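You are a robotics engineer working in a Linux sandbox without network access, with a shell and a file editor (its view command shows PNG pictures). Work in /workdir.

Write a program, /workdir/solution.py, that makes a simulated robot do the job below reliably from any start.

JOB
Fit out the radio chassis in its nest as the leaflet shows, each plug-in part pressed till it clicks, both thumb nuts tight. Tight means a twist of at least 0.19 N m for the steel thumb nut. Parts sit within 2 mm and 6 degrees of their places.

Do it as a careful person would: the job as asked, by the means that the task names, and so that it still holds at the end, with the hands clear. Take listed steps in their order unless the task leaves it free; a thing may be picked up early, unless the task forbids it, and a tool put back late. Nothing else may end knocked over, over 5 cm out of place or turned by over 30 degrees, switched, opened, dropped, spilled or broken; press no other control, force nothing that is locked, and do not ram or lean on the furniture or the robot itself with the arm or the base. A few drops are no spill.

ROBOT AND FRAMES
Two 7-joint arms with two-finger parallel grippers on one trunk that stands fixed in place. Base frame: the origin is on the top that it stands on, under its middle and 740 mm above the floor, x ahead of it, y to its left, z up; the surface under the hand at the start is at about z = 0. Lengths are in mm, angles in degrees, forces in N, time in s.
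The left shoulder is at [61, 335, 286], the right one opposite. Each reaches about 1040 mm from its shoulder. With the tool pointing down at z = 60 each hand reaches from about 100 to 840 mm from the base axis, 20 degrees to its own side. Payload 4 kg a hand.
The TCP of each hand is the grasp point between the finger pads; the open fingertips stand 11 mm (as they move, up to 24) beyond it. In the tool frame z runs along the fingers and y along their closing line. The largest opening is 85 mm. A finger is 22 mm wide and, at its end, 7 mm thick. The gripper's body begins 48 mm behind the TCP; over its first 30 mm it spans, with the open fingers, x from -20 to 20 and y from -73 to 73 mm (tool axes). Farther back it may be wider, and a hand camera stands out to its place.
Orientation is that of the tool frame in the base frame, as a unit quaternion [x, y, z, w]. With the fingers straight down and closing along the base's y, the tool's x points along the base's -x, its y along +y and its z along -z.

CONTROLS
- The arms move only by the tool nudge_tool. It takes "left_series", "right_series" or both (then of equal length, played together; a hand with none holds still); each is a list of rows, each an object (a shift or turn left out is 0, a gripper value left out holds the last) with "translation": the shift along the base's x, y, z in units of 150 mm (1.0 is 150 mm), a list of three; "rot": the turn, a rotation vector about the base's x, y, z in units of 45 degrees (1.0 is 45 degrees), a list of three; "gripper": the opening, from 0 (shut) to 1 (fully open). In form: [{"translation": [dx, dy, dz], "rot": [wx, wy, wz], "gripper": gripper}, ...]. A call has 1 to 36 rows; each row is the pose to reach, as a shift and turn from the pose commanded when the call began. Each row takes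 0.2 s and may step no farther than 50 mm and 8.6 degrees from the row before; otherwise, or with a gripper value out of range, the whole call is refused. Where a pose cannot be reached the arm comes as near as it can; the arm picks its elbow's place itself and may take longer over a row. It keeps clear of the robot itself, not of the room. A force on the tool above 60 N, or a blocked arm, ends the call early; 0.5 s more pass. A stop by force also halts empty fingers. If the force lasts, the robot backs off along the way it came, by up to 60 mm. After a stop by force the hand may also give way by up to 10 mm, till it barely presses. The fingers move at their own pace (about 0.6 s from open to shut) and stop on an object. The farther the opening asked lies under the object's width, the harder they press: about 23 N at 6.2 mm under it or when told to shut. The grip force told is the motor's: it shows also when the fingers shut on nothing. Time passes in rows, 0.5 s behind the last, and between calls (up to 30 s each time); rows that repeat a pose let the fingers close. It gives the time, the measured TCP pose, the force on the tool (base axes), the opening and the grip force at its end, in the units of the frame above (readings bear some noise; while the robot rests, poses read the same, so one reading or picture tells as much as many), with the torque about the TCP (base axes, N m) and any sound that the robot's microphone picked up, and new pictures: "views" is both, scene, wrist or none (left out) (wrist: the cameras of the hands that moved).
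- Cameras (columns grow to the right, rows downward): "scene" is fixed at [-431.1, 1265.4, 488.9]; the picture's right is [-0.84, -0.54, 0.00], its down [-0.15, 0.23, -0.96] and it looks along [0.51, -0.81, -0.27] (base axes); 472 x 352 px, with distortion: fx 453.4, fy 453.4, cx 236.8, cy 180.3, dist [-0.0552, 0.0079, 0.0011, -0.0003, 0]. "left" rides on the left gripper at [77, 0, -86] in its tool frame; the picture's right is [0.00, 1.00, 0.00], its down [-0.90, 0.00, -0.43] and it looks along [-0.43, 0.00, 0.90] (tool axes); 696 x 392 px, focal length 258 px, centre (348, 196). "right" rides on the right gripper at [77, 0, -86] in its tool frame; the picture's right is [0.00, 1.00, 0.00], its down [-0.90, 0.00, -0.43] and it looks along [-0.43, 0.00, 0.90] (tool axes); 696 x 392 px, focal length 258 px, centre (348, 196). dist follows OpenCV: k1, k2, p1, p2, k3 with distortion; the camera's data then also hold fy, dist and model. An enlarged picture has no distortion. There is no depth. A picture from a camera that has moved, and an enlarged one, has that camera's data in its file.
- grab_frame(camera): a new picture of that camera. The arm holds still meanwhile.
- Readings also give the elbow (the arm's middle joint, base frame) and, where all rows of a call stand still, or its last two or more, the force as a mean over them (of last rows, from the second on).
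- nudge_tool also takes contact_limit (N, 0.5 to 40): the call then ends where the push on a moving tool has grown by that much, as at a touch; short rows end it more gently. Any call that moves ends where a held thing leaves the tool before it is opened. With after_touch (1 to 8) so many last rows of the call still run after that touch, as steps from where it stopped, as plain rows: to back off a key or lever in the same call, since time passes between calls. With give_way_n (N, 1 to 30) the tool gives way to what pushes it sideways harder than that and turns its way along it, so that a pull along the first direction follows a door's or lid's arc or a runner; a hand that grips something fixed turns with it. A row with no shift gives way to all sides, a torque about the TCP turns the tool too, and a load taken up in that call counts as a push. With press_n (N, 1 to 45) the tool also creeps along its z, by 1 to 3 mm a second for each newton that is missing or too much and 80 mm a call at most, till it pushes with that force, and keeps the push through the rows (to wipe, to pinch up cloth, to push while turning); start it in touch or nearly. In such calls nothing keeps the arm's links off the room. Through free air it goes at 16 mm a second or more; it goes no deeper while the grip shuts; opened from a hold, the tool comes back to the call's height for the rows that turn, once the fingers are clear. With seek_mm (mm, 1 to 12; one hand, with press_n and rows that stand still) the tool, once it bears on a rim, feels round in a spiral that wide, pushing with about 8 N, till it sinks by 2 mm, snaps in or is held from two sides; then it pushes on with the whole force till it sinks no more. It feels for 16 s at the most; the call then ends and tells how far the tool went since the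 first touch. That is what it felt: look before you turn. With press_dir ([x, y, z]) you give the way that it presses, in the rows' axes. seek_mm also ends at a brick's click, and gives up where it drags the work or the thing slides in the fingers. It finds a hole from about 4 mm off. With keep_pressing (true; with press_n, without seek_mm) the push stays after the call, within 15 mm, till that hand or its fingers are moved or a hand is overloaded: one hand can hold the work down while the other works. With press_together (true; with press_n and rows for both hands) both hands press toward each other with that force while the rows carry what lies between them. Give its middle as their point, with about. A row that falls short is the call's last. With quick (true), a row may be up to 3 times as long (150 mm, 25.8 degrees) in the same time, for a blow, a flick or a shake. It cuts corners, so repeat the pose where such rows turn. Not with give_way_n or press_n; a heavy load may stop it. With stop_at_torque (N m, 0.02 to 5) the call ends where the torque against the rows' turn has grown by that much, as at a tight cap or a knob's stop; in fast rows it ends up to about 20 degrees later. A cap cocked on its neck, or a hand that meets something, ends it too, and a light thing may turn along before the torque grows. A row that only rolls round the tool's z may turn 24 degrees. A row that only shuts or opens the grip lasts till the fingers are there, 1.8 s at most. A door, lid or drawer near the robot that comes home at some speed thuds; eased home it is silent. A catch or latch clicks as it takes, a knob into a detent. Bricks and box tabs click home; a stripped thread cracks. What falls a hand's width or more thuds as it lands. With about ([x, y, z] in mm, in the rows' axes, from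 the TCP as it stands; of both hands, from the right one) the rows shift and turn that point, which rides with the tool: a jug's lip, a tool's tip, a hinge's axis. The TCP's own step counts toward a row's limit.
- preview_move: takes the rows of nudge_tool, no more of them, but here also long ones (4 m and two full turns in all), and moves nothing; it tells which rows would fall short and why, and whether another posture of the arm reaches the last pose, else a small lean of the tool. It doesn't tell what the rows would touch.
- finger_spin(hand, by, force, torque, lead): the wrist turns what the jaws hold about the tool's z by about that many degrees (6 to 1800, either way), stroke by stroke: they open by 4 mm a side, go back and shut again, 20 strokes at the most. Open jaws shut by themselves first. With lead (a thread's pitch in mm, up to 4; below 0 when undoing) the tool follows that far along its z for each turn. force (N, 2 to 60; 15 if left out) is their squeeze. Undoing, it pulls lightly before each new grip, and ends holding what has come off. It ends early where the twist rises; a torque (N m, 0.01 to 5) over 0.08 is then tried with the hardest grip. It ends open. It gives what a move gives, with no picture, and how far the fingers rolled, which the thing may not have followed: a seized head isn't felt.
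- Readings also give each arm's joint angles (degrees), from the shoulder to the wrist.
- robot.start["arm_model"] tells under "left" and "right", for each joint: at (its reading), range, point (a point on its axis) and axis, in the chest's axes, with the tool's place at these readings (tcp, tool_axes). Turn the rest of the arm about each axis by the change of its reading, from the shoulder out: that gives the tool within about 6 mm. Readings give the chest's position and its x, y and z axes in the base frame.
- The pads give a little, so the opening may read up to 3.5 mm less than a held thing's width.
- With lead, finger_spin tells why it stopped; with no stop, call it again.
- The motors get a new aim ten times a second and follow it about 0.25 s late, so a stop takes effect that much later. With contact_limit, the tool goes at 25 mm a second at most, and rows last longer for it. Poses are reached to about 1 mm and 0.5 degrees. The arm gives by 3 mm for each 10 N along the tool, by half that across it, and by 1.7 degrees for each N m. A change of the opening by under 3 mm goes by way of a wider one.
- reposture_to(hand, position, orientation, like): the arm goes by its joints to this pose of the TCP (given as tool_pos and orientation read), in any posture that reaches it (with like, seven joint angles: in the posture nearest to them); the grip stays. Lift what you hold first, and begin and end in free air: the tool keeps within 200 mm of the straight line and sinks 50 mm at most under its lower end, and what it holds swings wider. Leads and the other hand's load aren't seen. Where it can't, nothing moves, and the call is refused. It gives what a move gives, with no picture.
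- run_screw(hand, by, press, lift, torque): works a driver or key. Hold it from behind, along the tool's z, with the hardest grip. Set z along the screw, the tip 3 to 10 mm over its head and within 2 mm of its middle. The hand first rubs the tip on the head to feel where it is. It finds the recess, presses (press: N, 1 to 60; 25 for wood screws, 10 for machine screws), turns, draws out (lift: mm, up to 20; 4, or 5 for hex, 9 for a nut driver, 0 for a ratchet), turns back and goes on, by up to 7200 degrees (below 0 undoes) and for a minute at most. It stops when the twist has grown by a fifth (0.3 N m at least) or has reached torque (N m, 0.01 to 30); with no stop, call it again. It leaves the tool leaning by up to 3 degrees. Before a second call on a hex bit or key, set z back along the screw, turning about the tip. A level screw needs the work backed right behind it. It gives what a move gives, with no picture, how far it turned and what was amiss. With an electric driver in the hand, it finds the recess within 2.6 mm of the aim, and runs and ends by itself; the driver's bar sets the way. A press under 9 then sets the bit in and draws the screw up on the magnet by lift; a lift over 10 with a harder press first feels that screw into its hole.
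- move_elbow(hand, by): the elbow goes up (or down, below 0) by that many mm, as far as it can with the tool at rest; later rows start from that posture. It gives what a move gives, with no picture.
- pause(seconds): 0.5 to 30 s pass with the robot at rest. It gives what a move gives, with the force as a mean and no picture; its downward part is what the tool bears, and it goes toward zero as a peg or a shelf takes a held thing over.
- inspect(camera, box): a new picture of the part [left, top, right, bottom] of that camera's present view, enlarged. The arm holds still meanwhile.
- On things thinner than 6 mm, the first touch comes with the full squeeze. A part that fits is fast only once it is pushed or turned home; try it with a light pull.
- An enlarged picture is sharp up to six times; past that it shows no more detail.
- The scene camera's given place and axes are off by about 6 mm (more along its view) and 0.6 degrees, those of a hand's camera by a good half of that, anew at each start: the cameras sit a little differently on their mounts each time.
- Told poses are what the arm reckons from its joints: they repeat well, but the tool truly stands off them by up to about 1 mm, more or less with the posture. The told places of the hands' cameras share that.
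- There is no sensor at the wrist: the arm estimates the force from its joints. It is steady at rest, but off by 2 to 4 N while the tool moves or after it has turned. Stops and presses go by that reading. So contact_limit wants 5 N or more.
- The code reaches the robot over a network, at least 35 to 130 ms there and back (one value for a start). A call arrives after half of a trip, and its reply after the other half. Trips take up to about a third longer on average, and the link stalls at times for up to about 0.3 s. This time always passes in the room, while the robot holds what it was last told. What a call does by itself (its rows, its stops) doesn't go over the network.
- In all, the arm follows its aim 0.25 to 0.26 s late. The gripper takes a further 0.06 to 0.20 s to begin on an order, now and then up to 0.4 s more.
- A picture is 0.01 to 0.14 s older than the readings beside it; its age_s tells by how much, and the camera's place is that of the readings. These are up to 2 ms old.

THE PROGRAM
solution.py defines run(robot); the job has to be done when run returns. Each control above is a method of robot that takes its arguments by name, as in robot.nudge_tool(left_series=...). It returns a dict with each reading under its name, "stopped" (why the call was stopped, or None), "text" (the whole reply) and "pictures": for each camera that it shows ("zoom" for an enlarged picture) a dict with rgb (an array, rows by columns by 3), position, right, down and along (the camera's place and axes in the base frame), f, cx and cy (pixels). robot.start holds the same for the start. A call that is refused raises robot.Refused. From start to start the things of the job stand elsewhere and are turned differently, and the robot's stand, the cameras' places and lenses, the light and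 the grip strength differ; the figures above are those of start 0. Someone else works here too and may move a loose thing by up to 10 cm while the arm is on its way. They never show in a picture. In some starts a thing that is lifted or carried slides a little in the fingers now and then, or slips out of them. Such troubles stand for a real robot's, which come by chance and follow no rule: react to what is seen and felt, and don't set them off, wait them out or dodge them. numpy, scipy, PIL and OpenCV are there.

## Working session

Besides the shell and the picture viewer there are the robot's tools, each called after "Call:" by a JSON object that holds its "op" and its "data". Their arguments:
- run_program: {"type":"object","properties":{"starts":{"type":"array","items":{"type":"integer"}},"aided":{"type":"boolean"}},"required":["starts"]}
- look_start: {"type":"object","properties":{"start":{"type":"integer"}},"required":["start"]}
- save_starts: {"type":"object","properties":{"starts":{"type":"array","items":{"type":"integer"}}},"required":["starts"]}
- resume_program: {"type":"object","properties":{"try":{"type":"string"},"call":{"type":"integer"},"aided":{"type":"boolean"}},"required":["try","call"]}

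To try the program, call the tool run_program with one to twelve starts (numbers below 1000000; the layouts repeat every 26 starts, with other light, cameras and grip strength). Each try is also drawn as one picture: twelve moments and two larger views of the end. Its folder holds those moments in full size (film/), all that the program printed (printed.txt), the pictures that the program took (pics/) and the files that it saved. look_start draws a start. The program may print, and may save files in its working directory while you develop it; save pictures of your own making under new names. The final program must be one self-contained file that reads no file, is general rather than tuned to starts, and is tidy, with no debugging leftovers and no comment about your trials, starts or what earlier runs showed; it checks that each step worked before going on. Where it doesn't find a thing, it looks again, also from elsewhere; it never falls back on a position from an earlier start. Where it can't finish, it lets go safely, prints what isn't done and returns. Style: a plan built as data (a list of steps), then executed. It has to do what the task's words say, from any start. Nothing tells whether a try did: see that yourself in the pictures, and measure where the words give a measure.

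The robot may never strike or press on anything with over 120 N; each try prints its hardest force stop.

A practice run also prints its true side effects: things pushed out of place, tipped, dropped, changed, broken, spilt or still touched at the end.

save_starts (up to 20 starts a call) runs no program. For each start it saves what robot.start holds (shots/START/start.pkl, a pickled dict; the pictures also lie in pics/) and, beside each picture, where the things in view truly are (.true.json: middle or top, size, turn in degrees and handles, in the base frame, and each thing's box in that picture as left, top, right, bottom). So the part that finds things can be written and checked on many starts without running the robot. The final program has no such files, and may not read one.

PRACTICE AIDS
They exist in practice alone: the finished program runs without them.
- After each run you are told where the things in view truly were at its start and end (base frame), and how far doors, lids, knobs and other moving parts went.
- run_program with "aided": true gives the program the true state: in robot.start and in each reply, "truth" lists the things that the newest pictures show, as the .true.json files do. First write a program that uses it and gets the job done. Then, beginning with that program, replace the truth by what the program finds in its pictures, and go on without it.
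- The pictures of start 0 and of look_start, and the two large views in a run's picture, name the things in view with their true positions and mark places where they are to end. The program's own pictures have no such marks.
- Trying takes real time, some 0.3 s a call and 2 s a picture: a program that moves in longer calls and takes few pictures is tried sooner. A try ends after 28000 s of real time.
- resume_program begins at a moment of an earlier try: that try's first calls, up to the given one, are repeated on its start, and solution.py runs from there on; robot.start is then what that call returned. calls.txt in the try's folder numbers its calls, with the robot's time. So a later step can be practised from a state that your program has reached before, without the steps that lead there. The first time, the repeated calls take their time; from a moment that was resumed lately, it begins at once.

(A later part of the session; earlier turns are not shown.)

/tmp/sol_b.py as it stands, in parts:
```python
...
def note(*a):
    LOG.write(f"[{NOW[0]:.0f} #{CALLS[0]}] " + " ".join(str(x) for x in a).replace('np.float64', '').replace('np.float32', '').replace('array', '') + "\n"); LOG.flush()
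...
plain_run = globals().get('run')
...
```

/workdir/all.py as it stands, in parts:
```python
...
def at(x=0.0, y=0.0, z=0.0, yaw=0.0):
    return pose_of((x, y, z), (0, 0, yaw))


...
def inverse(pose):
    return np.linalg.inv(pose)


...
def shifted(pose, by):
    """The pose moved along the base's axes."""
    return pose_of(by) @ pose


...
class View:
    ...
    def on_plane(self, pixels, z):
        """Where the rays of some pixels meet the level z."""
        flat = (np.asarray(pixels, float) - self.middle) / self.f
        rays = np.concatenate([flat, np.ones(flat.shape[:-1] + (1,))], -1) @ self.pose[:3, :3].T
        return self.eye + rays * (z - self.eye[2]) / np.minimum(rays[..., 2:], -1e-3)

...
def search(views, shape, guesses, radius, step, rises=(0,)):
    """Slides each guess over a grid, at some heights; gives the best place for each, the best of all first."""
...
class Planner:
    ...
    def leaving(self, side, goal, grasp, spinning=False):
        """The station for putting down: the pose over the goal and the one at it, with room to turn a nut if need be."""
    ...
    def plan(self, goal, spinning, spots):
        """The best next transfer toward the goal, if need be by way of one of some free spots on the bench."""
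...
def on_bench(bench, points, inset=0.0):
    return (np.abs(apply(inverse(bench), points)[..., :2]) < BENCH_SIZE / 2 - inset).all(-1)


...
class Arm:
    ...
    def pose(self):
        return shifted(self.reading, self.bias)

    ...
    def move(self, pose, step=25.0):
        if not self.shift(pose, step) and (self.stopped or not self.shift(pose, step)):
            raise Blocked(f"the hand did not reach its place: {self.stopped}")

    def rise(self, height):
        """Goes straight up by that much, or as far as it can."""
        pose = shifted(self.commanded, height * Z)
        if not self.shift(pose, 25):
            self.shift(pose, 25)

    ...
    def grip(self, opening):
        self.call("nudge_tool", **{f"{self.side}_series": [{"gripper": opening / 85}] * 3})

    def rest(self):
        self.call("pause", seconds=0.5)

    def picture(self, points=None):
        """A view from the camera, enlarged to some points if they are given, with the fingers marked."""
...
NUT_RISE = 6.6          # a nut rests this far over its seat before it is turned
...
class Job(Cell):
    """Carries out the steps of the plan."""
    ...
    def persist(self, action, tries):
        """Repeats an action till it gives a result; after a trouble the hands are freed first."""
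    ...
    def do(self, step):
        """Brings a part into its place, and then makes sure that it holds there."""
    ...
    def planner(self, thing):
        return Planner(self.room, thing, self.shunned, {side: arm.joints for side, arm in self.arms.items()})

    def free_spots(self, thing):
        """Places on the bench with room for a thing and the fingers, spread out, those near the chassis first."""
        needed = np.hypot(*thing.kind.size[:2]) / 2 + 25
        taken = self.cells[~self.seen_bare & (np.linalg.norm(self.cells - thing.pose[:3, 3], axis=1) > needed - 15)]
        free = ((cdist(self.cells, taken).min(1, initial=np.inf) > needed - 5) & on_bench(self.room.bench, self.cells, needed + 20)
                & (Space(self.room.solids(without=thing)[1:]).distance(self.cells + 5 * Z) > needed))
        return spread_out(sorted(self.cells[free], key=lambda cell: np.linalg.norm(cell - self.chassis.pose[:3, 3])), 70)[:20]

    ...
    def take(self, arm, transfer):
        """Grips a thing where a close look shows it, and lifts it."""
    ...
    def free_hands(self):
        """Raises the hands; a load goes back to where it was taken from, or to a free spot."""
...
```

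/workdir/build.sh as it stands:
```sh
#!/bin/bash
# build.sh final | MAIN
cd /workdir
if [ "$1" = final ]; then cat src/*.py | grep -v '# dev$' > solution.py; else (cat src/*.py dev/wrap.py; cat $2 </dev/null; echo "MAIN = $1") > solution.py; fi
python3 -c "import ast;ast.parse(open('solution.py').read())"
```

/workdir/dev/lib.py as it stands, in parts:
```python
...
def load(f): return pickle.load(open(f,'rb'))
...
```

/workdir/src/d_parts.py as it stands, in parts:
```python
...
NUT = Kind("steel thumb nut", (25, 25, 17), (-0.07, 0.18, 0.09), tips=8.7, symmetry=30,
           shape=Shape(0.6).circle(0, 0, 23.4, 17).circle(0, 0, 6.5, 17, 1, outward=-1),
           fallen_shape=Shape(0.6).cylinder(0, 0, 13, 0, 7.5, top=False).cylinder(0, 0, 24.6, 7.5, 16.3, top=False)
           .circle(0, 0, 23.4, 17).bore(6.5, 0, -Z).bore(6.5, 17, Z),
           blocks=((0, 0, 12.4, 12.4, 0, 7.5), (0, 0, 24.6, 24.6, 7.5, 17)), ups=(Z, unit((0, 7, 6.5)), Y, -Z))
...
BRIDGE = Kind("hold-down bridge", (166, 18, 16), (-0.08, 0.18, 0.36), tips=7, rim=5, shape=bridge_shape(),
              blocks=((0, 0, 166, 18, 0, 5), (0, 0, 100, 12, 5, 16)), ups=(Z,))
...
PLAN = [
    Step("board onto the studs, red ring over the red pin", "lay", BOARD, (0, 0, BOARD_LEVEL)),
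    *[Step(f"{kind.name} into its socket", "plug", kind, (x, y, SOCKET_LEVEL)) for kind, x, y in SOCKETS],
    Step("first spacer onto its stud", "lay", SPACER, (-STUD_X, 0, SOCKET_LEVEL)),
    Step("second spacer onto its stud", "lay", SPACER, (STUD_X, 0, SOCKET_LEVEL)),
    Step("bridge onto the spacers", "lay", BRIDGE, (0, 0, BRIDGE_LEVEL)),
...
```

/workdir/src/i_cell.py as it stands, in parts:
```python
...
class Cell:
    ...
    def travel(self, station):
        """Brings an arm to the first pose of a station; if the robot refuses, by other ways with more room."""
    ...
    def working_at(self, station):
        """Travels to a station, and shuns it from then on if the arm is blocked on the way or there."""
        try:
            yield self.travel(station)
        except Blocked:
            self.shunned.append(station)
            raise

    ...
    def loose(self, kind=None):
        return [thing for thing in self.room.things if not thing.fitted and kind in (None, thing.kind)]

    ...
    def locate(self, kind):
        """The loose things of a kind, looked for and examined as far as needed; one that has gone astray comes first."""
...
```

```bash
cd /workdir; cat > dev/hooks.py <<'E'
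import os
def hooks(robot):
    if 'truth' not in robot.start: return plain_run(robot)
    index = int(re.search(r'start(\d+)', os.getcwd()).group(1)); rng = np.random.default_rng(index); odd = []
    identify = Job.identify
    def spy(s, arm, view, blob):
        t = identify(s, arm, view, blob)
        if t is None: odd.append(view.on_plane(np.argwhere(blob)[:, ::-1].mean(0), 5))
        return t
    Job.identify = spy
    job = Job(robot); job.persist(job.prepare, 3)
    for step in [PLAN[0], *PLAN[12:16]]:
        if step.kind is BRIDGE:
            for t in job.loose(BRIDGE): t.certainty = 0.5
            spots = [p for p in odd if all(np.linalg.norm((p - t.pose[:3, 3])[:2]) > 45 for t in job.room.things) and on_bench(job.room.bench, p, 100)]
            if index % 2 and spots:
                try:
                    thing = job.locate(BRIDGE)[0]; planner = job.planner(thing)
                    transfer = planner.plan(job.chassis.pose @ at(*step.place), False, job.free_spots(thing))
                    leaves = [planner.leaving(transfer.take.side, at(*(p[:2] + rng.normal(0, 6, 2)), 30, yaw), transfer.grasp) for p in spots for yaw in range(0, 360, 30)]
                    leave = min([l for l in leaves if l], key=lambda l: l.cost + rng.uniform(0, 3))
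                    with job.working_at(transfer.take) as arm: job.take(arm, transfer)
                    job.travel(leave); arm.rise(-rng.uniform(0, 60)); arm.grip(30); arm.grip(0); job.free_hands(); arm.picture()
                    note('DROPPED', [t['centre'] for t in TRUTH[0] if t['name'] == BRIDGE.name])
                except (Trouble, ValueError) as e: note('skip', e); job.free_hands()
        if step.kind is NUT and index % 2 == 0:
            def bad(arm, place):
                del job.start_nut
                seat = arm.chassis @ place
                arm.move(shifted(seat @ inverse(arm.held), at(yaw=rng.uniform(0, 360))[:3, 0] * 11 + 14 * Z)); arm.grip(36); arm.rest()
                arm.load.pose, arm.load.fitted, arm.load, job.nut_height = seat, True, None, NUT_RISE; note('DROPPED nut')
            job.start_nut = bad
        job.do(step)
    job.free_hands(); print('done')
E
./build.sh hooks dev/hooks.py
```

```text
(no output)
```

Call:
{"op": "run_program", "data": {"starts": [220,221,222,223,224,225,226,227], "aided": true}}

```text
start 220: the program ran to its end; ended at 1256 s after 584 calls; force stops 0; side effects: none; picture: runs/037_start220/film.png
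truly, at the start (base frame, mm): green main board middle [234.0, 194.0, 24.0], turned 27.0 degrees; white spacer middle [-29.0, 369.0, 16.0], turned 60.0 degrees; white spacer middle [176.0, 399.0, 16.0], turned -84.0 degrees; hold-down bridge middle [365.0, -131.0, 8.0], turned 81.0 degrees; brown power connector middle [-66.0, 269.0, 12.0], turned 17.0 degrees; grey speaker connector middle [367.0, 175.0, 12.0], turned 109.0 degrees; yellow phone connector middle [338.0, 399.0, 12.0], turned 142.0 degrees; silver tuner middle [269.0, -214.0, 15.0], turned -136.0 degrees; blue wireless module middle [185.0, -285.0, 15.0], turned -106.0 degrees; black heat sink middle [370.0, -291.0, 13.0], turned -8.0 degrees; gold shield can middle [368.0, 42.0, 8.0], turned -143.0 degrees; orange relay middle [-63.0, -419.0, 11.0], turned 6.0 degrees; steel thumb nut middle [305.0, -134.0, 9.0], turned 77.0 degrees; steel thumb nut middle [209.0, -367.0, 9.0], turned 72.0 degrees; leaflet middle [514.0, 14.0, 133.0], turned -92.0 degrees
truly, at the end (base frame, mm): green main board middle [192.0, -40.0, 32.0], turned -90.0 degrees; hold-down bridge middle [191.0, -40.0, 61.0], turned 90.0 degrees; brown power connector middle [-66.0, 269.0, 12.0], turned 17.0 degrees; grey speaker connector middle [367.0, 175.0, 12.0], turned 109.0 degrees; yellow phone connector middle [338.0, 399.0, 12.0], turned 142.0 degrees; silver tuner middle [269.0, -214.0, 15.0], turned -136.0 degrees; blue wireless module middle [185.0, -285.0, 15.0], turned -106.0 degrees; black heat sink middle [370.0, -291.0, 13.0], turned -8.0 degrees; gold shield can middle [368.0, 42.0, 8.0], turned -143.0 degrees; orange relay middle [-63.0, -419.0, 11.0], turned 6.0 degrees; orange relay middle [258.0, -460.0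, 11.0], turned -156.0 degrees; red blade fuse middle [223.0, -508.0, 10.0], turned 90.0 degrees; green blade fuse middle [248.0, -292.0, 10.0], turned 128.0 degrees; steel thumb nut middle [343.0, -44.0, 13.0], turned -180.0 degrees; steel thumb nut middle [209.0, -368.0, 9.0], turned 74.0 degrees
CRASH Failure("'Job' object has no attribute 'start_nut'")
robot time 1255.7 real 1525 cpu 200 MB 381

start 221: the program ran to its end; ended at 692 s after 243 calls; force stops 0; side effects: none; picture: runs/037_start221/film.png
truly, at the start (base frame, mm): green main board middle [358.0, 405.0, 23.0], turned -168.0 degrees; white spacer middle [435.0, 232.0, 16.0], turned 149.0 degrees; white spacer middle [177.0, 465.0, 16.0], turned 148.0 degrees; hold-down bridge middle [413.0, -106.0, 8.0], turned -77.0 degrees; brown power connector middle [198.0, 551.0, 12.0], turned -136.0 degrees; grey speaker connector middle [506.0, 494.0, 12.0], turned 160.0 degrees; yellow phone connector middle [248.0, 536.0, 12.0], turned 103.0 degrees; silver tuner middle [448.0, -305.0, 15.0], turned 59.0 degrees; blue wireless module middle [425.0, 44.0, 15.0], turned -139.0 degrees; black heat sink middle [330.0, -381.0, 13.0], turned 144.0 degrees; gold shield can middle [457.0, 173.0, 8.0], turned 95.0 degrees; orange relay middle [342.0, -146.0, 11.0], turned 131.0 degrees; orange relay middle [293.0, -132.0, 11.0], turned 121.0 degrees; green blade fuse middle [462.0, -13.0, 10.0], turned 89.0 degrees; steel thumb nut middle [205.0, -132.0, 9.0], turned 28.0 degrees; steel thumb nut middle [314.0, 10.0, 9.0], turned -43.0 degrees
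truly, at the end (base frame, mm): green main board middle [292.0, 159.0, 32.0], turned -90.0 degrees; white spacer middle [292.0, 232.0, 37.0], turned 149.0 degrees; white spacer middle [292.0, 88.0, 38.0], turned 147.0 degrees; hold-down bridge middle [293.0, 159.0, 61.0], turned 90.0 degrees; brown power connector middle [198.0, 551.0, 12.0], turned -136.0 degrees; grey speaker connector middle [506.0, 494.0, 12.0], turned 160.0 degrees; yellow phone connector middle [248.0, 536.0, 12.0], turned 103.0 degrees; silver tuner middle [448.0, -305.0, 15.0], turned 59.0 degrees; blue wireless module middle [425.0, 44.0, 15.0], turned -139.0 degrees; black heat sink middle [330.0, -381.0, 13.0], turned 144.0 degrees; gold shield can middle [457.0, 173.0, 8.0], turned 95.0 degrees; orange relay middle [342.0, -146.0, 11.0], turned 131.0 degrees; orange relay middle [293.0, -132.0, 11.0], turned 121.0 degrees; red blade fuse middle [160.0, -246.0, 10.0], turned 111.0 degrees; green blade fuse middle [462.0, -13.0, 10.0], turned 89.0 degrees; steel thumb nut middle [205.0, -132.0, 9.0], turned 28.0 degrees
done
robot time 691.6 real 904 cpu 86 MB 211

start 222: the program ran to its end; ended at 1990 s after 887 calls; force stops 0; side effects: none; picture: runs/037_start222/film.png
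truly, at the start (base frame, mm): green main board middle [100.0, 130.0, 12.0], turned -19.0 degrees; white spacer middle [-170.0, 129.0, 16.0], turned -11.0 degrees; white spacer middle [-64.0, -249.0, 16.0], turned -95.0 degrees; hold-down bridge middle [255.0, -541.0, 8.0], turned 135.0 degrees; brown power connector middle [-78.0, 53.0, 12.0], turned -160.0 degrees; grey speaker connector middle [-26.0, -180.0, 12.0], turned -23.0 degrees; yellow phone connector middle [47.0, -203.0, 12.0], turned 147.0 degrees; silver tuner middle [423.0, -303.0, 15.0], turned 110.0 degrees; blue wireless module middle [366.0, -405.0, 15.0], turned -141.0 degrees; black heat sink middle [681.0, -404.0, 13.0], turned -75.0 degrees; gold shield can middle [608.0, -467.0, 8.0], turned 69.0 degrees; orange relay middle [381.0, -464.0, 11.0], turned 148.0 degrees; orange relay middle [385.0, -151.0, 11.0], turned 171.0 degrees; red blade fuse middle [536.0, -337.0, 10.0], turned 54.0 degrees; green blade fuse middle [417.0, -508.0, 10.0], turned -77.0 degrees; steel thumb nut middle [383.0, -332.0, 9.0], turned -61.0 degrees
truly, at the end (base frame, mm): green main board middle [235.0, -246.0, 32.0], turned -45.0 degrees; white spacer middle [184.0, -195.0, 38.0], turned 5.0 degrees; white spacer middle [286.0, -297.0, 38.0], turned -51.0 degrees; hold-down bridge middle [235.0, -246.0, 61.0], turned 135.0 degrees; brown power connector middle [-78.0, 53.0, 12.0], turned -160.0 degrees; grey speaker connector middle [-26.0, -180.0, 12.0], turned -23.0 degrees; yellow phone connector middle [47.0, -203.0, 12.0], turned 147.0 degrees; silver tuner middle [423.0, -303.0, 15.0], turned 110.0 degrees; blue wireless module middle [366.0, -405.0, 15.0], turned -141.0 degrees; black heat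 sink middle [681.0, -404.0, 13.0], turned -75.0 degrees; gold shield can middle [608.0, -467.0, 8.0], turned 69.0 degrees; orange relay middle [381.0, -464.0, 11.0], turned 148.0 degrees; orange relay middle [385.0, -151.0, 11.0], turned 171.0 degrees; red blade fuse middle [536.0, -337.0, 10.0], turned 54.0 degrees; green blade fuse middle [417.0, -508.0, 10.0], turned -77.0 degrees; steel thumb nut middle [322.0, -133.0, 9.0], turned -15.0 degrees
CRASH Failure("'Job' object has no attribute 'start_nut'")
robot time 1990.3 real 2341 cpu 480 MB 390

start 223: the program ran to its end; ended at 1093 s after 392 calls; force stops 0; side effects: none; picture: runs/037_start223/film.png
truly, at the start (base frame, mm): green main board middle [292.0, 382.0, 24.0], turned -90.0 degrees; white spacer middle [160.0, 509.0, 16.0], turned -170.0 degrees; white spacer middle [175.0, 442.0, 16.0], turned -51.0 degrees; hold-down bridge middle [382.0, 35.0, 8.0], turned 26.0 degrees; brown power connector middle [437.0, 191.0, 12.0], turned -79.0 degrees; grey speaker connector middle [432.0, 511.0, 12.0], turned -73.0 degrees; yellow phone connector middle [270.0, 565.0, 12.0], turned 84.0 degrees; silver tuner middle [458.0, -294.0, 15.0], turned 129.0 degrees; blue wireless module middle [359.0, -199.0, 15.0], turned 120.0 degrees; black heat sink middle [82.0, -84.0, 13.0], turned -4.0 degrees; gold shield can middle [241.0, -196.0, 8.0], turned 176.0 degrees; orange relay middle [120.0, 57.0, 11.0], turned 133.0 degrees; orange relay middle [228.0, -3.0, 11.0], turned -51.0 degrees; red blade fuse middle [397.0, -294.0, 10.0], turned 31.0 degrees; green blade fuse middle [416.0, -99.0, 10.0], turned -65.0 degrees; steel thumb nut middle [361.0, -111.0, 9.0], turned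 127.0 degrees
truly, at the end (base frame, mm): green main board middle [292.0, 160.0, 32.0], turned -90.0 degrees; white spacer middle [292.0, 232.0, 37.0], turned 100.0 degrees; white spacer middle [292.0, 88.0, 38.0], turned -20.0 degrees; hold-down bridge middle [293.0, 159.0, 61.0], turned -90.0 degrees; brown power connector middle [437.0, 191.0, 12.0], turned -79.0 degrees; grey speaker connector middle [432.0, 511.0, 12.0], turned -73.0 degrees; yellow phone connector middle [270.0, 565.0, 12.0], turned 84.0 degrees; silver tuner middle [458.0, -294.0, 15.0], turned 129.0 degrees; blue wireless module middle [359.0, -199.0, 15.0], turned 120.0 degrees; black heat sink middle [82.0, -84.0, 13.0], turned -4.0 degrees; gold shield can middle [241.0, -196.0, 8.0], turned 176.0 degrees; orange relay middle [120.0, 57.0, 11.0], turned 133.0 degrees; orange relay middle [228.0, -3.0, 11.0], turned -51.0 degrees; green blade fuse middle [416.0, -99.0, 10.0], turned -65.0 degrees; steel thumb nut middle [292.0, 232.0, 66.0], turned 159.0 degrees; steel thumb nut middle [500.0, -152.0, 9.0], turned 133.0 degrees
done
robot time 1092.8 real 1410 cpu 204 MB 336

start 224: the program ran to its end; ended at 1274 s after 566 calls; force stops 0; side effects: none; picture: runs/037_start224/film.png
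truly, at the start (base frame, mm): green main board middle [197.0, -16.0, 23.0], turned -115.0 degrees; white spacer middle [-2.0, -143.0, 16.0], turned 71.0 degrees; white spacer middle [-47.0, -135.0, 16.0], turned 4.0 degrees; hold-down bridge middle [350.0, -530.0, 8.0], turned -76.0 degrees; brown power connector middle [436.0, -72.0, 12.0], turned -34.0 degrees; grey speaker connector middle [54.0, 138.0, 12.0], turned -27.0 degrees; yellow phone connector middle [194.0, 162.0, 12.0], turned -176.0 degrees; silver tuner middle [591.0, -297.0, 15.0], turned 77.0 degrees; blue wireless module middle [630.0, -412.0, 15.0], turned -42.0 degrees; black heat sink middle [449.0, -346.0, 13.0], turned 169.0 degrees; gold shield can middle [276.0, -358.0, 8.0], turned -40.0 degrees; orange relay middle [380.0, -66.0, 11.0], turned 127.0 degrees; orange relay middle [715.0, -417.0, 11.0], turned -95.0 degrees; red blade fuse middle [223.0, -297.0, 10.0], turned -110.0 degrees; green blade fuse middle [537.0, -314.0, 10.0], turned 31.0 degrees; steel thumb nut middle [397.0, -425.0, 9.0], turned 100.0 degrees
truly, at the end (base frame, mm): green main board middle [305.0, -176.0, 32.0], turned -45.0 degrees; white spacer middle [254.0, -125.0, 38.0], turned 85.0 degrees; white spacer middle [356.0, -227.0, 38.0], turned 49.0 degrees; hold-down bridge middle [306.0, -175.0, 61.0], turned -45.0 degrees; brown power connector middle [436.0, -72.0, 12.0], turned -34.0 degrees; grey speaker connector middle [54.0, 138.0, 12.0], turned -27.0 degrees; yellow phone connector middle [194.0, 162.0, 12.0], turned -176.0 degrees; silver tuner middle [591.0, -297.0, 15.0], turned 77.0 degrees; blue wireless module middle [630.0, -412.0, 15.0], turned -42.0 degrees; black heat sink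 middle [449.0, -346.0, 13.0], turned 169.0 degrees; gold shield can middle [276.0, -358.0, 8.0], turned -40.0 degrees; orange relay middle [380.0, -66.0, 11.0], turned 127.0 degrees; orange relay middle [715.0, -417.0, 11.0], turned -95.0 degrees; red blade fuse middle [223.0, -297.0, 10.0], turned -110.0 degrees; green blade fuse middle [537.0, -314.0, 10.0], turned 31.0 degrees; steel thumb nut middle [127.0, -267.0, 13.0], turned 85.0 degrees
CRASH Failure("'Job' object has no attribute 'start_nut'")
robot time 1274.2 real 1639 cpu 266 MB 352

start 225: the program ran to its end; ended at 683 s after 256 calls; force stops 0; side effects: none; picture: runs/037_start225/film.png
truly, at the start (base frame, mm): green main board middle [320.0, 351.0, 23.0], turned 5.0 degrees; white spacer middle [141.0, 596.0, 16.0], turned 105.0 degrees; white spacer middle [247.0, 516.0, 16.0], turned 56.0 degrees; hold-down bridge middle [314.0, -102.0, 8.0], turned 106.0 degrees; brown power connector middle [328.0, 562.0, 12.0], turned -119.0 degrees; grey speaker connector middle [122.0, 487.0, 12.0], turned -8.0 degrees; yellow phone connector middle [307.0, 647.0, 12.0], turned -87.0 degrees; silver tuner middle [470.0, -216.0, 15.0], turned 152.0 degrees; blue wireless module middle [229.0, -315.0, 15.0], turned 127.0 degrees; black heat sink middle [156.0, -204.0, 13.0], turned 114.0 degrees; orange relay middle [431.0, 88.0, 11.0], turned -127.0 degrees; red blade fuse middle [247.0, -159.0, 10.0], turned -172.0 degrees; green blade fuse middle [381.0, -158.0, 10.0], turned 154.0 degrees; steel thumb nut middle [420.0, -90.0, 9.0], turned -140.0 degrees; leaflet middle [573.0, 160.0, 133.0], turned -90.0 degrees
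truly, at the end (base frame, mm): green main board middle [292.0, 160.0, 32.0], turned -90.0 degrees; white spacer middle [292.0, 88.0, 38.0], turned -73.0 degrees; white spacer middle [293.0, 232.0, 37.0], turned -6.0 degrees; hold-down bridge middle [293.0, 160.0, 61.0], turned -90.0 degrees; brown power connector middle [328.0, 562.0, 12.0], turned -119.0 degrees; grey speaker connector middle [122.0, 487.0, 12.0], turned -8.0 degrees; yellow phone connector middle [307.0, 647.0, 12.0], turned -87.0 degrees; silver tuner middle [470.0, -216.0, 15.0], turned 152.0 degrees; blue wireless module middle [229.0, -315.0, 15.0], turned 127.0 degrees; black heat sink middle [156.0, -204.0, 13.0], turned 114.0 degrees; gold shield can middle [149.0, 18.0, 8.0], turned 164.0 degrees; orange relay middle [120.0, 67.0, 11.0], turned 178.0 degrees; orange relay middle [431.0, 88.0, 11.0], turned -127.0 degrees; green blade fuse middle [381.0, -158.0, 10.0], turned 154.0 degrees; steel thumb nut middle [56.0, -65.0, 9.0], turned -88.0 degrees; steel thumb nut middle [292.0, 232.0, 66.0], turned 158.0 degrees
done
robot time 682.7 real 866 cpu 89 MB 221

start 226: the program ran to its end; ended at 1256 s after 607 calls; force stops 0; side effects: none; picture: runs/037_start226/film.png
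truly, at the start (base frame, mm): green main board middle [340.0, 382.0, 24.0], turned 138.0 degrees; white spacer middle [153.0, 405.0, 16.0], turned -11.0 degrees; white spacer middle [297.0, 653.0, 16.0], turned -20.0 degrees; hold-down bridge middle [450.0, 90.0, 8.0], turned -103.0 degrees; brown power connector middle [472.0, 225.0, 12.0], turned 57.0 degrees; grey speaker connector middle [71.0, 450.0, 12.0], turned 120.0 degrees; yellow phone connector middle [160.0, 604.0, 12.0], turned -128.0 degrees; blue wireless module middle [514.0, -103.0, 15.0], turned 176.0 degrees; gold shield can middle [267.0, 2.0, 8.0], turned -173.0 degrees; orange relay middle [207.0, -51.0, 11.0], turned -12.0 degrees; red blade fuse middle [314.0, -167.0, 10.0], turned 110.0 degrees; green blade fuse middle [478.0, -149.0, 10.0], turned 44.0 degrees; steel thumb nut middle [257.0, -161.0, 9.0], turned -56.0 degrees; steel thumb nut middle [364.0, -54.0, 9.0], turned -3.0 degrees; leaflet middle [610.0, 149.0, 133.0], turned -91.0 degrees
truly, at the end (base frame, mm): green main board middle [292.0, 159.0, 32.0], turned -90.0 degrees; white spacer middle [292.0, 88.0, 38.0], turned 21.0 degrees; white spacer middle [292.0, 232.0, 38.0], turned -139.0 degrees; hold-down bridge middle [293.0, 160.0, 61.0], turned -90.0 degrees; brown power connector middle [472.0, 225.0, 12.0], turned 57.0 degrees; grey speaker connector middle [71.0, 450.0, 12.0], turned 120.0 degrees; yellow phone connector middle [160.0, 604.0, 12.0], turned -128.0 degrees; silver tuner middle [103.0, -247.0, 15.0], turned 51.0 degrees; blue wireless module middle [514.0, -103.0, 15.0], turned 176.0 degrees; black heat sink middle [109.0, 52.0, 13.0], turned 91.0 degrees; gold shield can middle [267.0,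 2.0, 8.0], turned -173.0 degrees; orange relay middle [207.0, -51.0, 11.0], turned -12.0 degrees; orange relay middle [48.0, -149.0, 11.0], turned -87.0 degrees; red blade fuse middle [314.0, -167.0, 10.0], turned 110.0 degrees; green blade fuse middle [478.0, -149.0, 10.0], turned 44.0 degrees; steel thumb nut middle [259.0, -164.0, 9.0], turned -53.0 degrees
CRASH Failure("'Job' object has no attribute 'start_nut'")
robot time 1256.3 real 1603 cpu 249 MB 384

start 227: the program ran to its end; ended at 1087 s after 424 calls; force stops 0; side effects: none; picture: runs/037_start227/film.png
truly, at the start (base frame, mm): green main board middle [248.0, 408.0, 24.0], turned -47.0 degrees; white spacer middle [455.0, 227.0, 16.0], turned 102.0 degrees; white spacer middle [508.0, 469.0, 16.0], turned -169.0 degrees; hold-down bridge middle [209.0, -27.0, 8.0], turned 10.0 degrees; brown power connector middle [426.0, 429.0, 12.0], turned 31.0 degrees; grey speaker connector middle [281.0, 565.0, 12.0], turned 80.0 degrees; yellow phone connector middle [337.0, 579.0, 12.0], turned 67.0 degrees; silver tuner middle [427.0, 86.0, 15.0], turned -130.0 degrees; blue wireless module middle [263.0, -188.0, 15.0], turned 147.0 degrees; black heat sink middle [191.0, -370.0, 13.0], turned 58.0 degrees; gold shield can middle [418.0, 183.0, 8.0], turned 2.0 degrees; orange relay middle [178.0, 150.0, 11.0], turned -40.0 degrees; orange relay middle [411.0, -276.0, 11.0], turned -168.0 degrees; steel thumb nut middle [417.0, -124.0, 9.0], turned 136.0 degrees; steel thumb nut middle [363.0, -65.0, 9.0], turned 9.0 degrees; leaflet middle [583.0, 114.0, 133.0], turned -90.0 degrees
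truly, at the end (base frame, mm): green main board middle [292.0, 160.0, 32.0], turned -90.0 degrees; white spacer middle [292.0, 232.0, 37.0], turned 104.0 degrees; white spacer middle [292.0, 87.0, 38.0], turned 162.0 degrees; hold-down bridge middle [292.0, 159.0, 61.0], turned 90.0 degrees; brown power connector middle [426.0, 429.0, 12.0], turned 31.0 degrees; grey speaker connector middle [281.0, 565.0, 12.0], turned 80.0 degrees; yellow phone connector middle [337.0, 579.0, 12.0], turned 67.0 degrees; silver tuner middle [427.0, 86.0, 15.0], turned -130.0 degrees; blue wireless module middle [263.0, -188.0, 15.0], turned 147.0 degrees; black heat sink middle [191.0, -370.0, 13.0], turned 58.0 degrees; gold shield can middle [418.0, 183.0, 8.0], turned 2.0 degrees; orange relay middle [178.0, 150.0, 11.0], turned -40.0 degrees; orange relay middle [411.0, -276.0, 11.0], turned -168.0 degrees; steel thumb nut middle [292.0, 232.0, 66.0], turned 19.0 degrees; steel thumb nut middle [348.0, -125.0, 9.0], turned 9.0 degrees; leaflet middle [583.0, 114.0, 133.0], turned -90.0 degrees
done
robot time 1087.0 real 1413 cpu 216 MB 341
```

```bash
cd /workdir/runs; for d in 037_*; do echo "== $d"; grep -E "TROUBLE|BUG|ASTRAY|END|DROPPED|skip|examine (hold|astray)|nut caught|seated hold|Error" $d/log.txt | cut -c1-170; done
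```

```text
== 037_start220
[354 #160] examine hold-down bridge 4 views 0.867219199835118 (([0., 0., 1.]), ([ 364.3 , -130.82,    8.  ])) was [0. 0. 1.] [ 364.37 -130.35    8.  ]
[379 #177] seated hold-down bridge 0.2801996619531053 0.8943005156832 []
[401 #188] DROPPED nut
[407 #192] TROUBLE the steel thumb nut is not in its place 
[657 #304] ASTRAY steel thumb nut [221.14 -31.1   40.5 ] 0.6738854383652763 (([218.84, -28.96,  34.38]), ([0., 1., 0.]), (89.62975233634369))
[741 #333] examine astray 0.6191215672863707 [342.37 -44.68  12.21] 89.47915656025542
[791 #345] TROUBLE 'Job' object has no attribute 'start_nut' BUG Traceback (most recent call last):
AttributeError: 'Job' object has no attribute 'start_nut'
[828 #364] TROUBLE 'Job' object has no attribute 'start_nut' BUG Traceback (most recent call last):
AttributeError: 'Job' object has no attribute 'start_nut'
[864 #383] TROUBLE 'Job' object has no attribute 'start_nut' BUG Traceback (most recent call last):
AttributeError: 'Job' object has no attribute 'start_nut'
[902 #402] TROUBLE 'Job' object has no attribute 'start_nut' BUG Traceback (most recent call last):
AttributeError: 'Job' object has no attribute 'start_nut'
[939 #421] TROUBLE 'Job' object has no attribute 'start_nut' BUG Traceback (most recent call last):
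AttributeError: 'Job' object has no attribute 'start_nut'
[975 #440] TROUBLE 'Job' object has no attribute 'start_nut' BUG Traceback (most recent call last):
AttributeError: 'Job' object has no attribute 'start_nut'
[1012 #459] TROUBLE 'Job' object has no attribute 'start_nut' BUG Traceback (most recent call last):
AttributeError: 'Job' object has no attribute 'start_nut'
[1050 #478] TROUBLE 'Job' object has no attribute 'start_nut' BUG Traceback (most recent call last):
AttributeError: 'Job' object has no attribute 'start_nut'
[1086 #497] TROUBLE 'Job' object has no attribute 'start_nut' BUG Traceback (most recent call last):
AttributeError: 'Job' object has no attribute 'start_nut'
[1124 #516] TROUBLE 'Job' object has no attribute 'start_nut' BUG Traceback (most recent call last):
AttributeError: 'Job' object has no attribute 'start_nut'
[1160 #535] TROUBLE 'Job' object has no attribute 'start_nut' BUG Traceback (most recent call last):
AttributeError: 'Job' object has no attribute 'start_nut'
[1198 #554] TROUBLE 'Job' object has no attribute 'start_nut' BUG Traceback (most recent call last):
AttributeError: 'Job' object has no attribute 'start_nut'
[1235 #573] TROUBLE 'Job' object has no attribute 'start_nut' BUG Traceback (most recent call last):
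AttributeError: 'Job' object has no attribute 'start_nut'
== 037_start221
[280 #136] examine hold-down bridge 4 views 0.800047476785844 (([0., 0., 1.]), ([ 412.58, -105.74,    8.  ])) was [0. 0. 1.] [ 413.3  -105.73    8.  ]
[318 #154] DROPPED [[271.0, 349.0, 18.0]]
[363 #175] examine hold-down bridge 4 views 0.27203970277697315 (([0., 0., 1.]), ([270.18, 348.15,   8.  ])) was [0. 0. 1.] [269.   348.41   8.  ]
[363 #175] examine astray 0.821694165804013 [271.1  349.45  18.32] 7.482330827476703
[416 #194] seated hold-down bridge 0.07716724325598534 0.8535292442124577 []
[491 #226] nut caught True 6.100182127991729 -22.3
== 037_start222
[385 #178] examine hold-down bridge 4 views 0.8503722717426518 (([0., 0., 1.]), ([ 254.88, -541.19,    8.  ])) was [0. 0. 1.] [ 254.53 -541.41    8.  ]
[424 #197] seated hold-down bridge 0.8271066486943894 0.7986247734775244 []
[475 #224] DROPPED nut
[481 #228] TROUBLE the steel thumb nut is not in its place 
[571 #274] examine astray 0.455721430825434 [ 68.86 -21.    10.8 ] 87.12479284128493
[844 #390] ASTRAY steel thumb nut [ 258.22 -269.39   40.5 ] 0.2692346043783155 (([ 262.89, -275.64,   26.1 ]), ([0., 1., 0.]), (87.07862257539568))
[901 #403] ASTRAY steel thumb nut [ 273.22 -284.39   43.5 ] 0.25886967581122894 (([ 264.43, -275.35,   25.95]), ([0., 1., 0.]), (73.21448229623984))
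[958 #416] ASTRAY steel thumb nut [ 210.22 -221.39   37.5 ] 0.23783665145378471 (([ 202.61, -215.54,   23.47]), ([0., 1., 0.]), (71.76778829611985))
[1018 #432] ASTRAY steel thumb nut [ 69.55 -20.12  16.3 ] 0.39251025091895086 (([ 70.2 , -20.34,   7.36]), ([0., 1., 0.]), (86.20436418081106))
[1074 #446] ASTRAY steel thumb nut [  83.43 -157.92   14.33] 0.19297463701545056 (([  79.82, -151.81,    2.55]), ([0., 1., 0.]), (88.91202674017835))
[1134 #461] ASTRAY steel thumb nut [ 77.2  -82.99  16.3 ] 0.2737144701827746 (([ 83.7 , -90.23,  16.49]), ([0., 1., 0.]), (86.82739643034404))
[1192 #476] ASTRAY steel thumb nut [ 58.76 -70.55  16.3 ] 0.24199778798364568 (([ 65.13, -73.34,  22.63]), ([0., 1., 0.]), (88.92985169209457))
[1388 #573] examine astray 0.7270949285476472 [ 576.81 -598.18    8.9 ] 0.14432061672553884
[1538 #640] examine astray 0.4138689929213415 [ 67.18 -22.61  15.71] 87.22782863063726
[1578 #648] TROUBLE 'Job' object has no attribute 'start_nut' BUG Traceback (most recent call last):
AttributeError: 'Job' object has no attribute 'start_nut'
[1610 #667] TROUBLE 'Job' object has no attribute 'start_nut' BUG Traceback (most recent call last):
AttributeError: 'Job' object has no attribute 'start_nut'
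[1643 #686] TROUBLE 'Job' object has no attribute 'start_nut' BUG Traceback (most recent call last):
AttributeError: 'Job' object has no attribute 'start_nut'
[1676 #705] TROUBLE 'Job' object has no attribute 'start_nut' BUG Traceback (most recent call last):
AttributeError: 'Job' object has no attribute 'start_nut'
[1708 #724] TROUBLE 'Job' object has no attribute 'start_nut' BUG Traceback (most recent call last):
AttributeError: 'Job' object has no attribute 'start_nut'
[1741 #743] TROUBLE 'Job' object has no attribute 'start_nut' BUG Traceback (most recent call last):
AttributeError: 'Job' object has no attribute 'start_nut'
[1773 #762] TROUBLE 'Job' object has no attribute 'start_nut' BUG Traceback (most recent call last):
AttributeError: 'Job' object has no attribute 'start_nut'
[1806 #781] TROUBLE 'Job' object has no attribute 'start_nut' BUG Traceback (most recent call last):
AttributeError: 'Job' object has no attribute 'start_nut'
[1839 #800] TROUBLE 'Job' object has no attribute 'start_nut' BUG Traceback (most recent call last):
AttributeError: 'Job' object has no attribute 'start_nut'
[1872 #819] TROUBLE 'Job' object has no attribute 'start_nut' BUG Traceback (most recent call last):
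AttributeError: 'Job' object has no attribute 'start_nut'
[1906 #838] TROUBLE 'Job' object has no attribute 'start_nut' BUG Traceback (most recent call last):
AttributeError: 'Job' object has no attribute 'start_nut'
[1938 #857] TROUBLE 'Job' object has no attribute 'start_nut' BUG Traceback (most recent call last):
AttributeError: 'Job' object has no attribute 'start_nut'
[1972 #876] TROUBLE 'Job' object has no attribute 'start_nut' BUG Traceback (most recent call last):
AttributeError: 'Job' object has no attribute 'start_nut'
== 037_start223
[326 #153] examine hold-down bridge 4 views 0.7869960237199368 (([0., 0., 1.]), ([382.43,  35.24,   8.  ])) was [0. 0. 1.] [381.39  34.87   8.  ]
[359 #170] DROPPED [[300.0, -263.0, 17.0]]
[560 #281] ASTRAY hold-down bridge [292.03 226.65  58.5 ] 0.2520399677306566 (([280.79, 255.86,  18.44]), ([0., 0., 1.]), (38.033630246354356))
[609 #293] ASTRAY hold-down bridge [292.03  94.65  58.5 ] 0.15762194436063967 (([304.18,  64.25,  14.28]), ([0., 0., 1.]), (18.629855790079464))
[656 #305] ASTRAY hold-down bridge [292.03  79.65  16.5 ] 0.15443091819146623 (([291.27,  60.57,   5.9 ]), ([0., 0., 1.]), (10.636106165864609))
[714 #318] ASTRAY hold-down bridge [292.03 238.65  16.5 ] 0.2132982098393644 (([285.26, 258.5 ,  18.36]), ([0., 0., 1.]), (23.660261791524235))
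[755 #330] ASTRAY hold-down bridge [ 297.33 -263.5    12.  ] 0.7882235491596133 (([ 299.19, -263.44,   16.73]), ([0., 0., 1.]), (0.2281394230127851))
[806 #349] seated hold-down bridge 0.36311803898509964 0.9116319097520101 []
[841 #366] nut caught True 6.299466983703567 -51.8
== 037_start224
[280 #142] examine hold-down bridge 4 views 0.8462186436740013 (([0., 0., 1.]), ([ 349.74, -530.65,    8.  ])) was [0. 0. 1.] [ 350.12 -529.35    8.  ]
[315 #161] seated hold-down bridge 0.1475934786867512 0.8506370680459187 []
[334 #172] DROPPED nut
[340 #176] TROUBLE the steel thumb nut is not in its place 
[400 #205] examine astray 0.5498051514563214 [ 128.   -265.92   12.9 ] 88.54849804537034
[441 #214] TROUBLE the steel thumb nut was not between the fingers 
[485 #236] examine astray 0.653366392103834 [ 734.44 -281.91    8.33] 0.354972713203014
[523 #245] TROUBLE 'Job' object has no attribute 'start_nut' BUG Traceback (most recent call last):
AttributeError: 'Job' object has no attribute 'start_nut'
[568 #269] examine astray 0.6536234350152222 [ 734.85 -281.66    8.44] 0.9756078873837324
[611 #278] TROUBLE 'Job' object has no attribute 'start_nut' BUG Traceback (most recent call last):
AttributeError: 'Job' object has no attribute 'start_nut'
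[660 #299] TROUBLE 'Job' object has no attribute 'start_nut' BUG Traceback (most recent call last):
AttributeError: 'Job' object has no attribute 'start_nut'
[705 #320] TROUBLE 'Job' object has no attribute 'start_nut' BUG Traceback (most recent call last):
AttributeError: 'Job' object has no attribute 'start_nut'
[747 #342] TROUBLE the steel thumb nut slipped out of the fingers 
[794 #366] examine astray 0.6240013494939813 [ 478.04 -112.03    1.46] 0.9745872051166165
[839 #377] TROUBLE the robot refused a move: it found no way there; nothing moved 
[894 #404] examine astray 0.6814929868623977 [ 478.59 -112.6     1.26] 0.3318116933297544
[980 #433] examine astray 0.6482240502872592 [346.81 -25.12  12.16] 89.50760311897353
[1098 #467] examine astray 0.7728360642464668 [ 180.01 -243.85    8.54] 0.49896949060430335
[1139 #476] TROUBLE 'Job' object has no attribute 'start_nut' BUG Traceback (most recent call last):
AttributeError: 'Job' object has no attribute 'start_nut'
[1168 #495] TROUBLE 'Job' object has no attribute 'start_nut' BUG Traceback (most recent call last):
AttributeError: 'Job' object has no attribute 'start_nut'
[1198 #514] TROUBLE 'Job' object has no attribute 'start_nut' BUG Traceback (most recent call last):
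AttributeError: 'Job' object has no attribute 'start_nut'
[1228 #533] TROUBLE 'Job' object has no attribute 'start_nut' BUG Traceback (most recent call last):
AttributeError: 'Job' object has no attribute 'start_nut'
[1257 #552] TROUBLE 'Job' object has no attribute 'start_nut' BUG Traceback (most recent call last):
AttributeError: 'Job' object has no attribute 'start_nut'
== 037_start225
[306 #152] examine hold-down bridge 4 views 0.7685705418012161 (([0., 0., 1.]), ([ 313.64, -103.4 ,    8.  ])) was [0. 0. 1.] [ 309.32 -100.71    8.  ]
[338 #168] DROPPED [[295.0, -252.0, 12.0]]
[375 #187] examine hold-down bridge 4 views 0.31601746834488803 (([0., 0., 1.]), ([ 294.75, -252.49,    8.  ])) was [0. 0. 1.] [ 294.79 -252.77    8.  ]
[375 #187] examine astray 0.8120562355535959 [ 294.69 -252.5    11.62] 0.4779527301613569
[431 #207] seated hold-down bridge 0.32429506501057404 0.8919909695923902 []
[489 #236] nut caught True 6.600627150941442 9.5
== 037_start226
[314 #146] examine hold-down bridge 4 views 0.8173990817357644 (([0., 0., 1.]), ([449.18,  89.85,   8.  ])) was [0. 0. 1.] [450.2  88.8   8. ]
[348 #165] seated hold-down bridge 0.6745848154514746 0.886864405246191 []
[366 #176] DROPPED nut
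[372 #180] TROUBLE the steel thumb nut is not in its place 
[571 #283] ASTRAY steel thumb nut [292.   189.43  37.5 ] 0.34084941174635675 (([292.68, 184.58,  19.94]), ([0., 1., 0.]), (74.65510503426788))
[613 #295] ASTRAY steel thumb nut [292.   126.43  37.5 ] 0.28366912803663447 (([292.86, 117.87,  20.11]), ([0., 1., 0.]), (74.34175998935153))
[653 #307] ASTRAY steel thumb nut [292.   105.43  40.5 ] 0.25222280973923344 (([292.09, 113.68,  27.1 ]), ([0., 1., 0.]), (86.65382210156213))
[693 #319] ASTRAY steel thumb nut [292.   159.43  76.5 ] 0.1627426473553756 (([295.96, 166.31,  60.  ]), ([0., 1., 0.]), (86.5667246819924))
[735 #331] ASTRAY steel thumb nut [268.   225.43  34.5 ] 0.5993558211163911 (([262.01, 226.55,  29.33]), ([0.  , 0.73, 0.68]), (27.298990427184055))
[812 #360] examine astray 0.6652727571405063 [438.28 157.59   1.65] 0.4081318362856076
[850 #368] TROUBLE 'Job' object has no attribute 'start_nut' BUG Traceback (most recent call last):
AttributeError: 'Job' object has no attribute 'start_nut'
[883 #387] TROUBLE 'Job' object has no attribute 'start_nut' BUG Traceback (most recent call last):
AttributeError: 'Job' object has no attribute 'start_nut'
[916 #406] TROUBLE 'Job' object has no attribute 'start_nut' BUG Traceback (most recent call last):
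AttributeError: 'Job' object has no attribute 'start_nut'
[948 #425] TROUBLE 'Job' object has no attribute 'start_nut' BUG Traceback (most recent call last):
AttributeError: 'Job' object has no attribute 'start_nut'
[980 #444] TROUBLE 'Job' object has no attribute 'start_nut' BUG Traceback (most recent call last):
AttributeError: 'Job' object has no attribute 'start_nut'
[1013 #463] TROUBLE 'Job' object has no attribute 'start_nut' BUG Traceback (most recent call last):
AttributeError: 'Job' object has no attribute 'start_nut'
[1046 #482] TROUBLE 'Job' object has no attribute 'start_nut' BUG Traceback (most recent call last):
AttributeError: 'Job' object has no attribute 'start_nut'
[1078 #501] TROUBLE 'Job' object has no attribute 'start_nut' BUG Traceback (most recent call last):
AttributeError: 'Job' object has no attribute 'start_nut'
[1110 #520] TROUBLE 'Job' object has no attribute 'start_nut' BUG Traceback (most recent call last):
AttributeError: 'Job' object has no attribute 'start_nut'
[1142 #539] TROUBLE 'Job' object has no attribute 'start_nut' BUG Traceback (most recent call last):
AttributeError: 'Job' object has no attribute 'start_nut'
[1174 #558] TROUBLE 'Job' object has no attribute 'start_nut' BUG Traceback (most recent call last):
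AttributeError: 'Job' object has no attribute 'start_nut'
[1206 #577] TROUBLE 'Job' object has no attribute 'start_nut' BUG Traceback (most recent call last):
AttributeError: 'Job' object has no attribute 'start_nut'
[1238 #596] TROUBLE 'Job' object has no attribute 'start_nut' BUG Traceback (most recent call last):
AttributeError: 'Job' object has no attribute 'start_nut'
== 037_start227
[299 #149] examine hold-down bridge 4 views 0.8520347997172216 (([0., 0., 1.]), ([208.4, -27.2,   8. ])) was [0. 0. 1.] [207.8 -28.2   8. ]
[326 #165] DROPPED [[292.0, -255.0, 17.0]]
[530 #284] ASTRAY hold-down bridge [291.66 225.33  58.5 ] 0.19289706706801285 (([301.9 , 255.51,  18.29]), ([0., 0., 1.]), (32.365521088482005))
[578 #296] ASTRAY hold-down bridge [291.66  93.33  58.5 ] 0.27764112337827934 (([286.83,  64.91,  21.7 ]), ([0., 0., 1.]), (19.60993117805728))
[646 #310] ASTRAY hold-down bridge [291.66 237.33  16.5 ] 0.13891912837254772 (([298.81, 257.74,  17.22]), ([0., 0., 1.]), (24.699425782101546))
[691 #323] ASTRAY hold-down bridge [291.66  81.33  16.5 ] 0.02968674628584539 (([301.04,  53.21,   1.77]), ([0., 0., 1.]), (43.598165652647225))
[732 #335] ASTRAY hold-down bridge [ 294.46 -263.07   12.  ] 0.8119402601720005 (([ 292.12, -256.07,   16.8 ]), ([0., 0., 1.]), (0.625440970554816))
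[782 #355] seated hold-down bridge 0.8726964175607748 0.8844776083821777 []
[796 #362] TROUBLE the steel thumb nut was not between the fingers 
[877 #404] nut caught True 6.100993365209689 9.5
```

```bash
cd /workdir/runs; awk -F'[][ #]+' '$3>=176 && $3<=240' 037_start224/log.txt | grep -E "^\[" | grep -vE "repos|scan" | cut -c1-230 | head -60
```

```text
[340 #176] seated steel thumb nut 6.277832697571284 0.12522930745515765 []
[340 #176]    kept 035_seated
[340 #176] TROUBLE the steel thumb nut is not in its place 
[342 #178]       l nudge [0. 0. 3.] g=-1 lim=None -> [233.7, 376.8, 232.8] w 19.9 F [0.8, -3.8, -1.3] 
[344 #180]       r nudge [ 0.   0.  38.4] g=-1 lim=None -> [254.1, -124.1, 135.5] w 34.0 F [-0.9, 0.4, -0.5] 
[349 #184] identify [149.27 -18.51  10.  ] [('silver t', (0.18)), ('grey spe', (0.13)), ('steel th', (0.1)), ('steel th', (0.05))]
[349 #184]    kept 036_blob
[349 #185] identify [ 598.57 -466.6    10.  ] [('grey spe', (0.31)), ('silver t', (0.2)), ('steel th', (0.05)), ('steel th', (0.03))]
[349 #185]    kept 037_blob
[349 #186] identify [ 120.48 -272.84   10.  ] [('steel th', (0.44)), ('steel th', (0.13)), ('steel th', (0.08)), ('steel th', (0.05))]
[349 #186]    kept 038_blob
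[349 #187] identify [  -5.78 -218.88   10.  ] [('grey spe', (0.02))]
[349 #187]    kept 039_blob
[349 #188] identify [ 166.03 -421.75   10.  ] [('grey spe', (0.05))]
[349 #188]    kept 040_blob
[349 #189] identify [56.85 15.41 10.  ] []
[349 #189]    kept 041_blob
[375 #193]       l nudge [0 0 0] g=85 lim=None -> [132.2, -263.2, 75.0] w 85.1 F [1.8, -3.1, -1.1] 
[382 #196]       l nudge [0 0 0] g=85 lim=None -> [150.8, -261.1, 70.4] w 85.1 F [0.2, -4.7, -2.0] 
[391 #200]       l nudge [0 0 0] g=85 lim=None -> [163.0, -259.5, 63.7] w 85.1 F [0.7, -2.6, 0.1] 
[400 #204]       l nudge [0 0 0] g=85 lim=None -> [164.2, -273.3, 62.8] w 85.1 F [-0.1, 3.4, 2.4] 
[400 #205] examine steel thumb nut 4 views 0.4617516936491351 (([0., 1., 0.]), ([ 127.79, -265.97,   12.3 ])) was [0. 1. 0.] [ 126.74 -266.83   12.3 ]
[400 #205]    kept 042_study
[400 #205] examine astray 0.5498051514563214 [ 128.   -265.92   12.9 ] 88.54849804537034
[400 #205] STEP first thumb nut tight right pitch 0 0 cost 4 final True [ 686.34 -297.29    0.  ] [0. 0. 1.]
[434 #209]       r nudge [0 0 0] g=37 lim=None -> [687.2, -297.0, 107.2] w 36.9 F [-1.0, 0.4, -0.1] 
[434 #210] hover steel thumb nut 0.8114690159244439 0.8765432098765432 [ 0.27 -0.34  0.  ] 0.0
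[434 #210]    kept 043_hover
[436 #211]       r nudge [  0.26  -0.37 -53.06] g=-1 lim=None -> [687.2, -297.2, 54.4] w 36.9 F [-0.5, 0.1, 0.1] 
[438 #212]       r nudge [  0.   0. -22.] g=-1 lim=7 -> [687.3, -297.3, 31.9] w 36.9 F [-0.5, -0.7, 0.6] 
[440 #213]       r nudge [0 0 0] g=0 lim=None -> [687.2, -297.4, 31.9] w 0.0 F [-0.3, -0.6, 0.5] 
[441 #214]       r nudge [0 0 0] g=37 lim=None -> [687.3, -297.4, 31.9] w 36.9 F [-0.4, -0.6, 0.5] 
[441 #214] TROUBLE the steel thumb nut was not between the fingers 
[443 #216]       l nudge [0. 0. 3.] g=-1 lim=None -> [319.7, 330.0, 402.6] w 85.1 F [-0.5, -2.8, -1.5] 
[446 #218]       r nudge [  0.     0.   103.11] g=-1 lim=None -> [687.2, -297.0, 135.3] w 36.9 F [-0.7, -0.4, -0.9] 
[450 #222] identify [ 603.71 -471.14   10.  ] [('silver t', (0.12)), ('grey spe', (0.11)), ('steel th', (0.03)), ('steel th', (0.03))]
[450 #222]    kept 044_blob
[450 #223] identify [ 733.11 -282.     10.  ] [('steel th', (0.72)), ('steel th', (0.34)), ('steel th', (0.31)), ('grey spe', (0.16))]
[450 #223]    kept 045_blob
[450 #224] identify [ 427.62 -473.6    10.  ] []
[450 #224]    kept 046_blob
[464 #226]       r nudge [0 0 0] g=85 lim=None -> [741.7, -273.1, 74.6] w 85.1 F [0.2, -0.8, -0.8] 
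[471 #229]       r nudge [0 0 0] g=85 lim=None -> [727.5, -274.5, 74.9] w 85.1 F [0.3, 0.1, -1.7] 
[478 #232]       r nudge [0 0 0] g=85 lim=None -> [728.4, -288.0, 74.9] w 85.1 F [1.4, 0.1, -1.0] 
[485 #235]       r nudge [0 0 0] g=85 lim=None -> [742.3, -287.4, 74.9] w 85.1 F [0.6, -0.3, -0.3] 
[485 #236] examine steel thumb nut 4 views 0.6231839492146436 (([0., 0., 1.]), ([ 734.35, -281.88,    8.5 ])) was [0. 0. 1.] [ 734.53 -281.19    8.5 ]
[485 #236]    kept 047_study
[485 #236] examine astray 0.653366392103834 [ 734.44 -281.91    8.33] 0.354972713203014
[485 #236] STEP first thumb nut tight right pitch 0 0 cost 3 final True [ 734.35 -281.88    0.  ] [0. 0. 1.]
[510 #238]       r nudge [0 0 0] g=37 lim=None -> [735.3, -281.1, 107.4] w 36.5 F [1.1, 0.5, -1.1] 
[510 #239] hover steel thumb nut 0.6838796261723441 0.8518518518518519 [ 0.11 -0.12  0.  ] 0.0
[510 #239]    kept 048_hover
[512 #240]       r nudge [  0.1   -0.04 -52.95] g=-1 lim=None -> [735.2, -281.5, 54.4] w 36.9 F [-0.1, 0.5, -0.8] 
```

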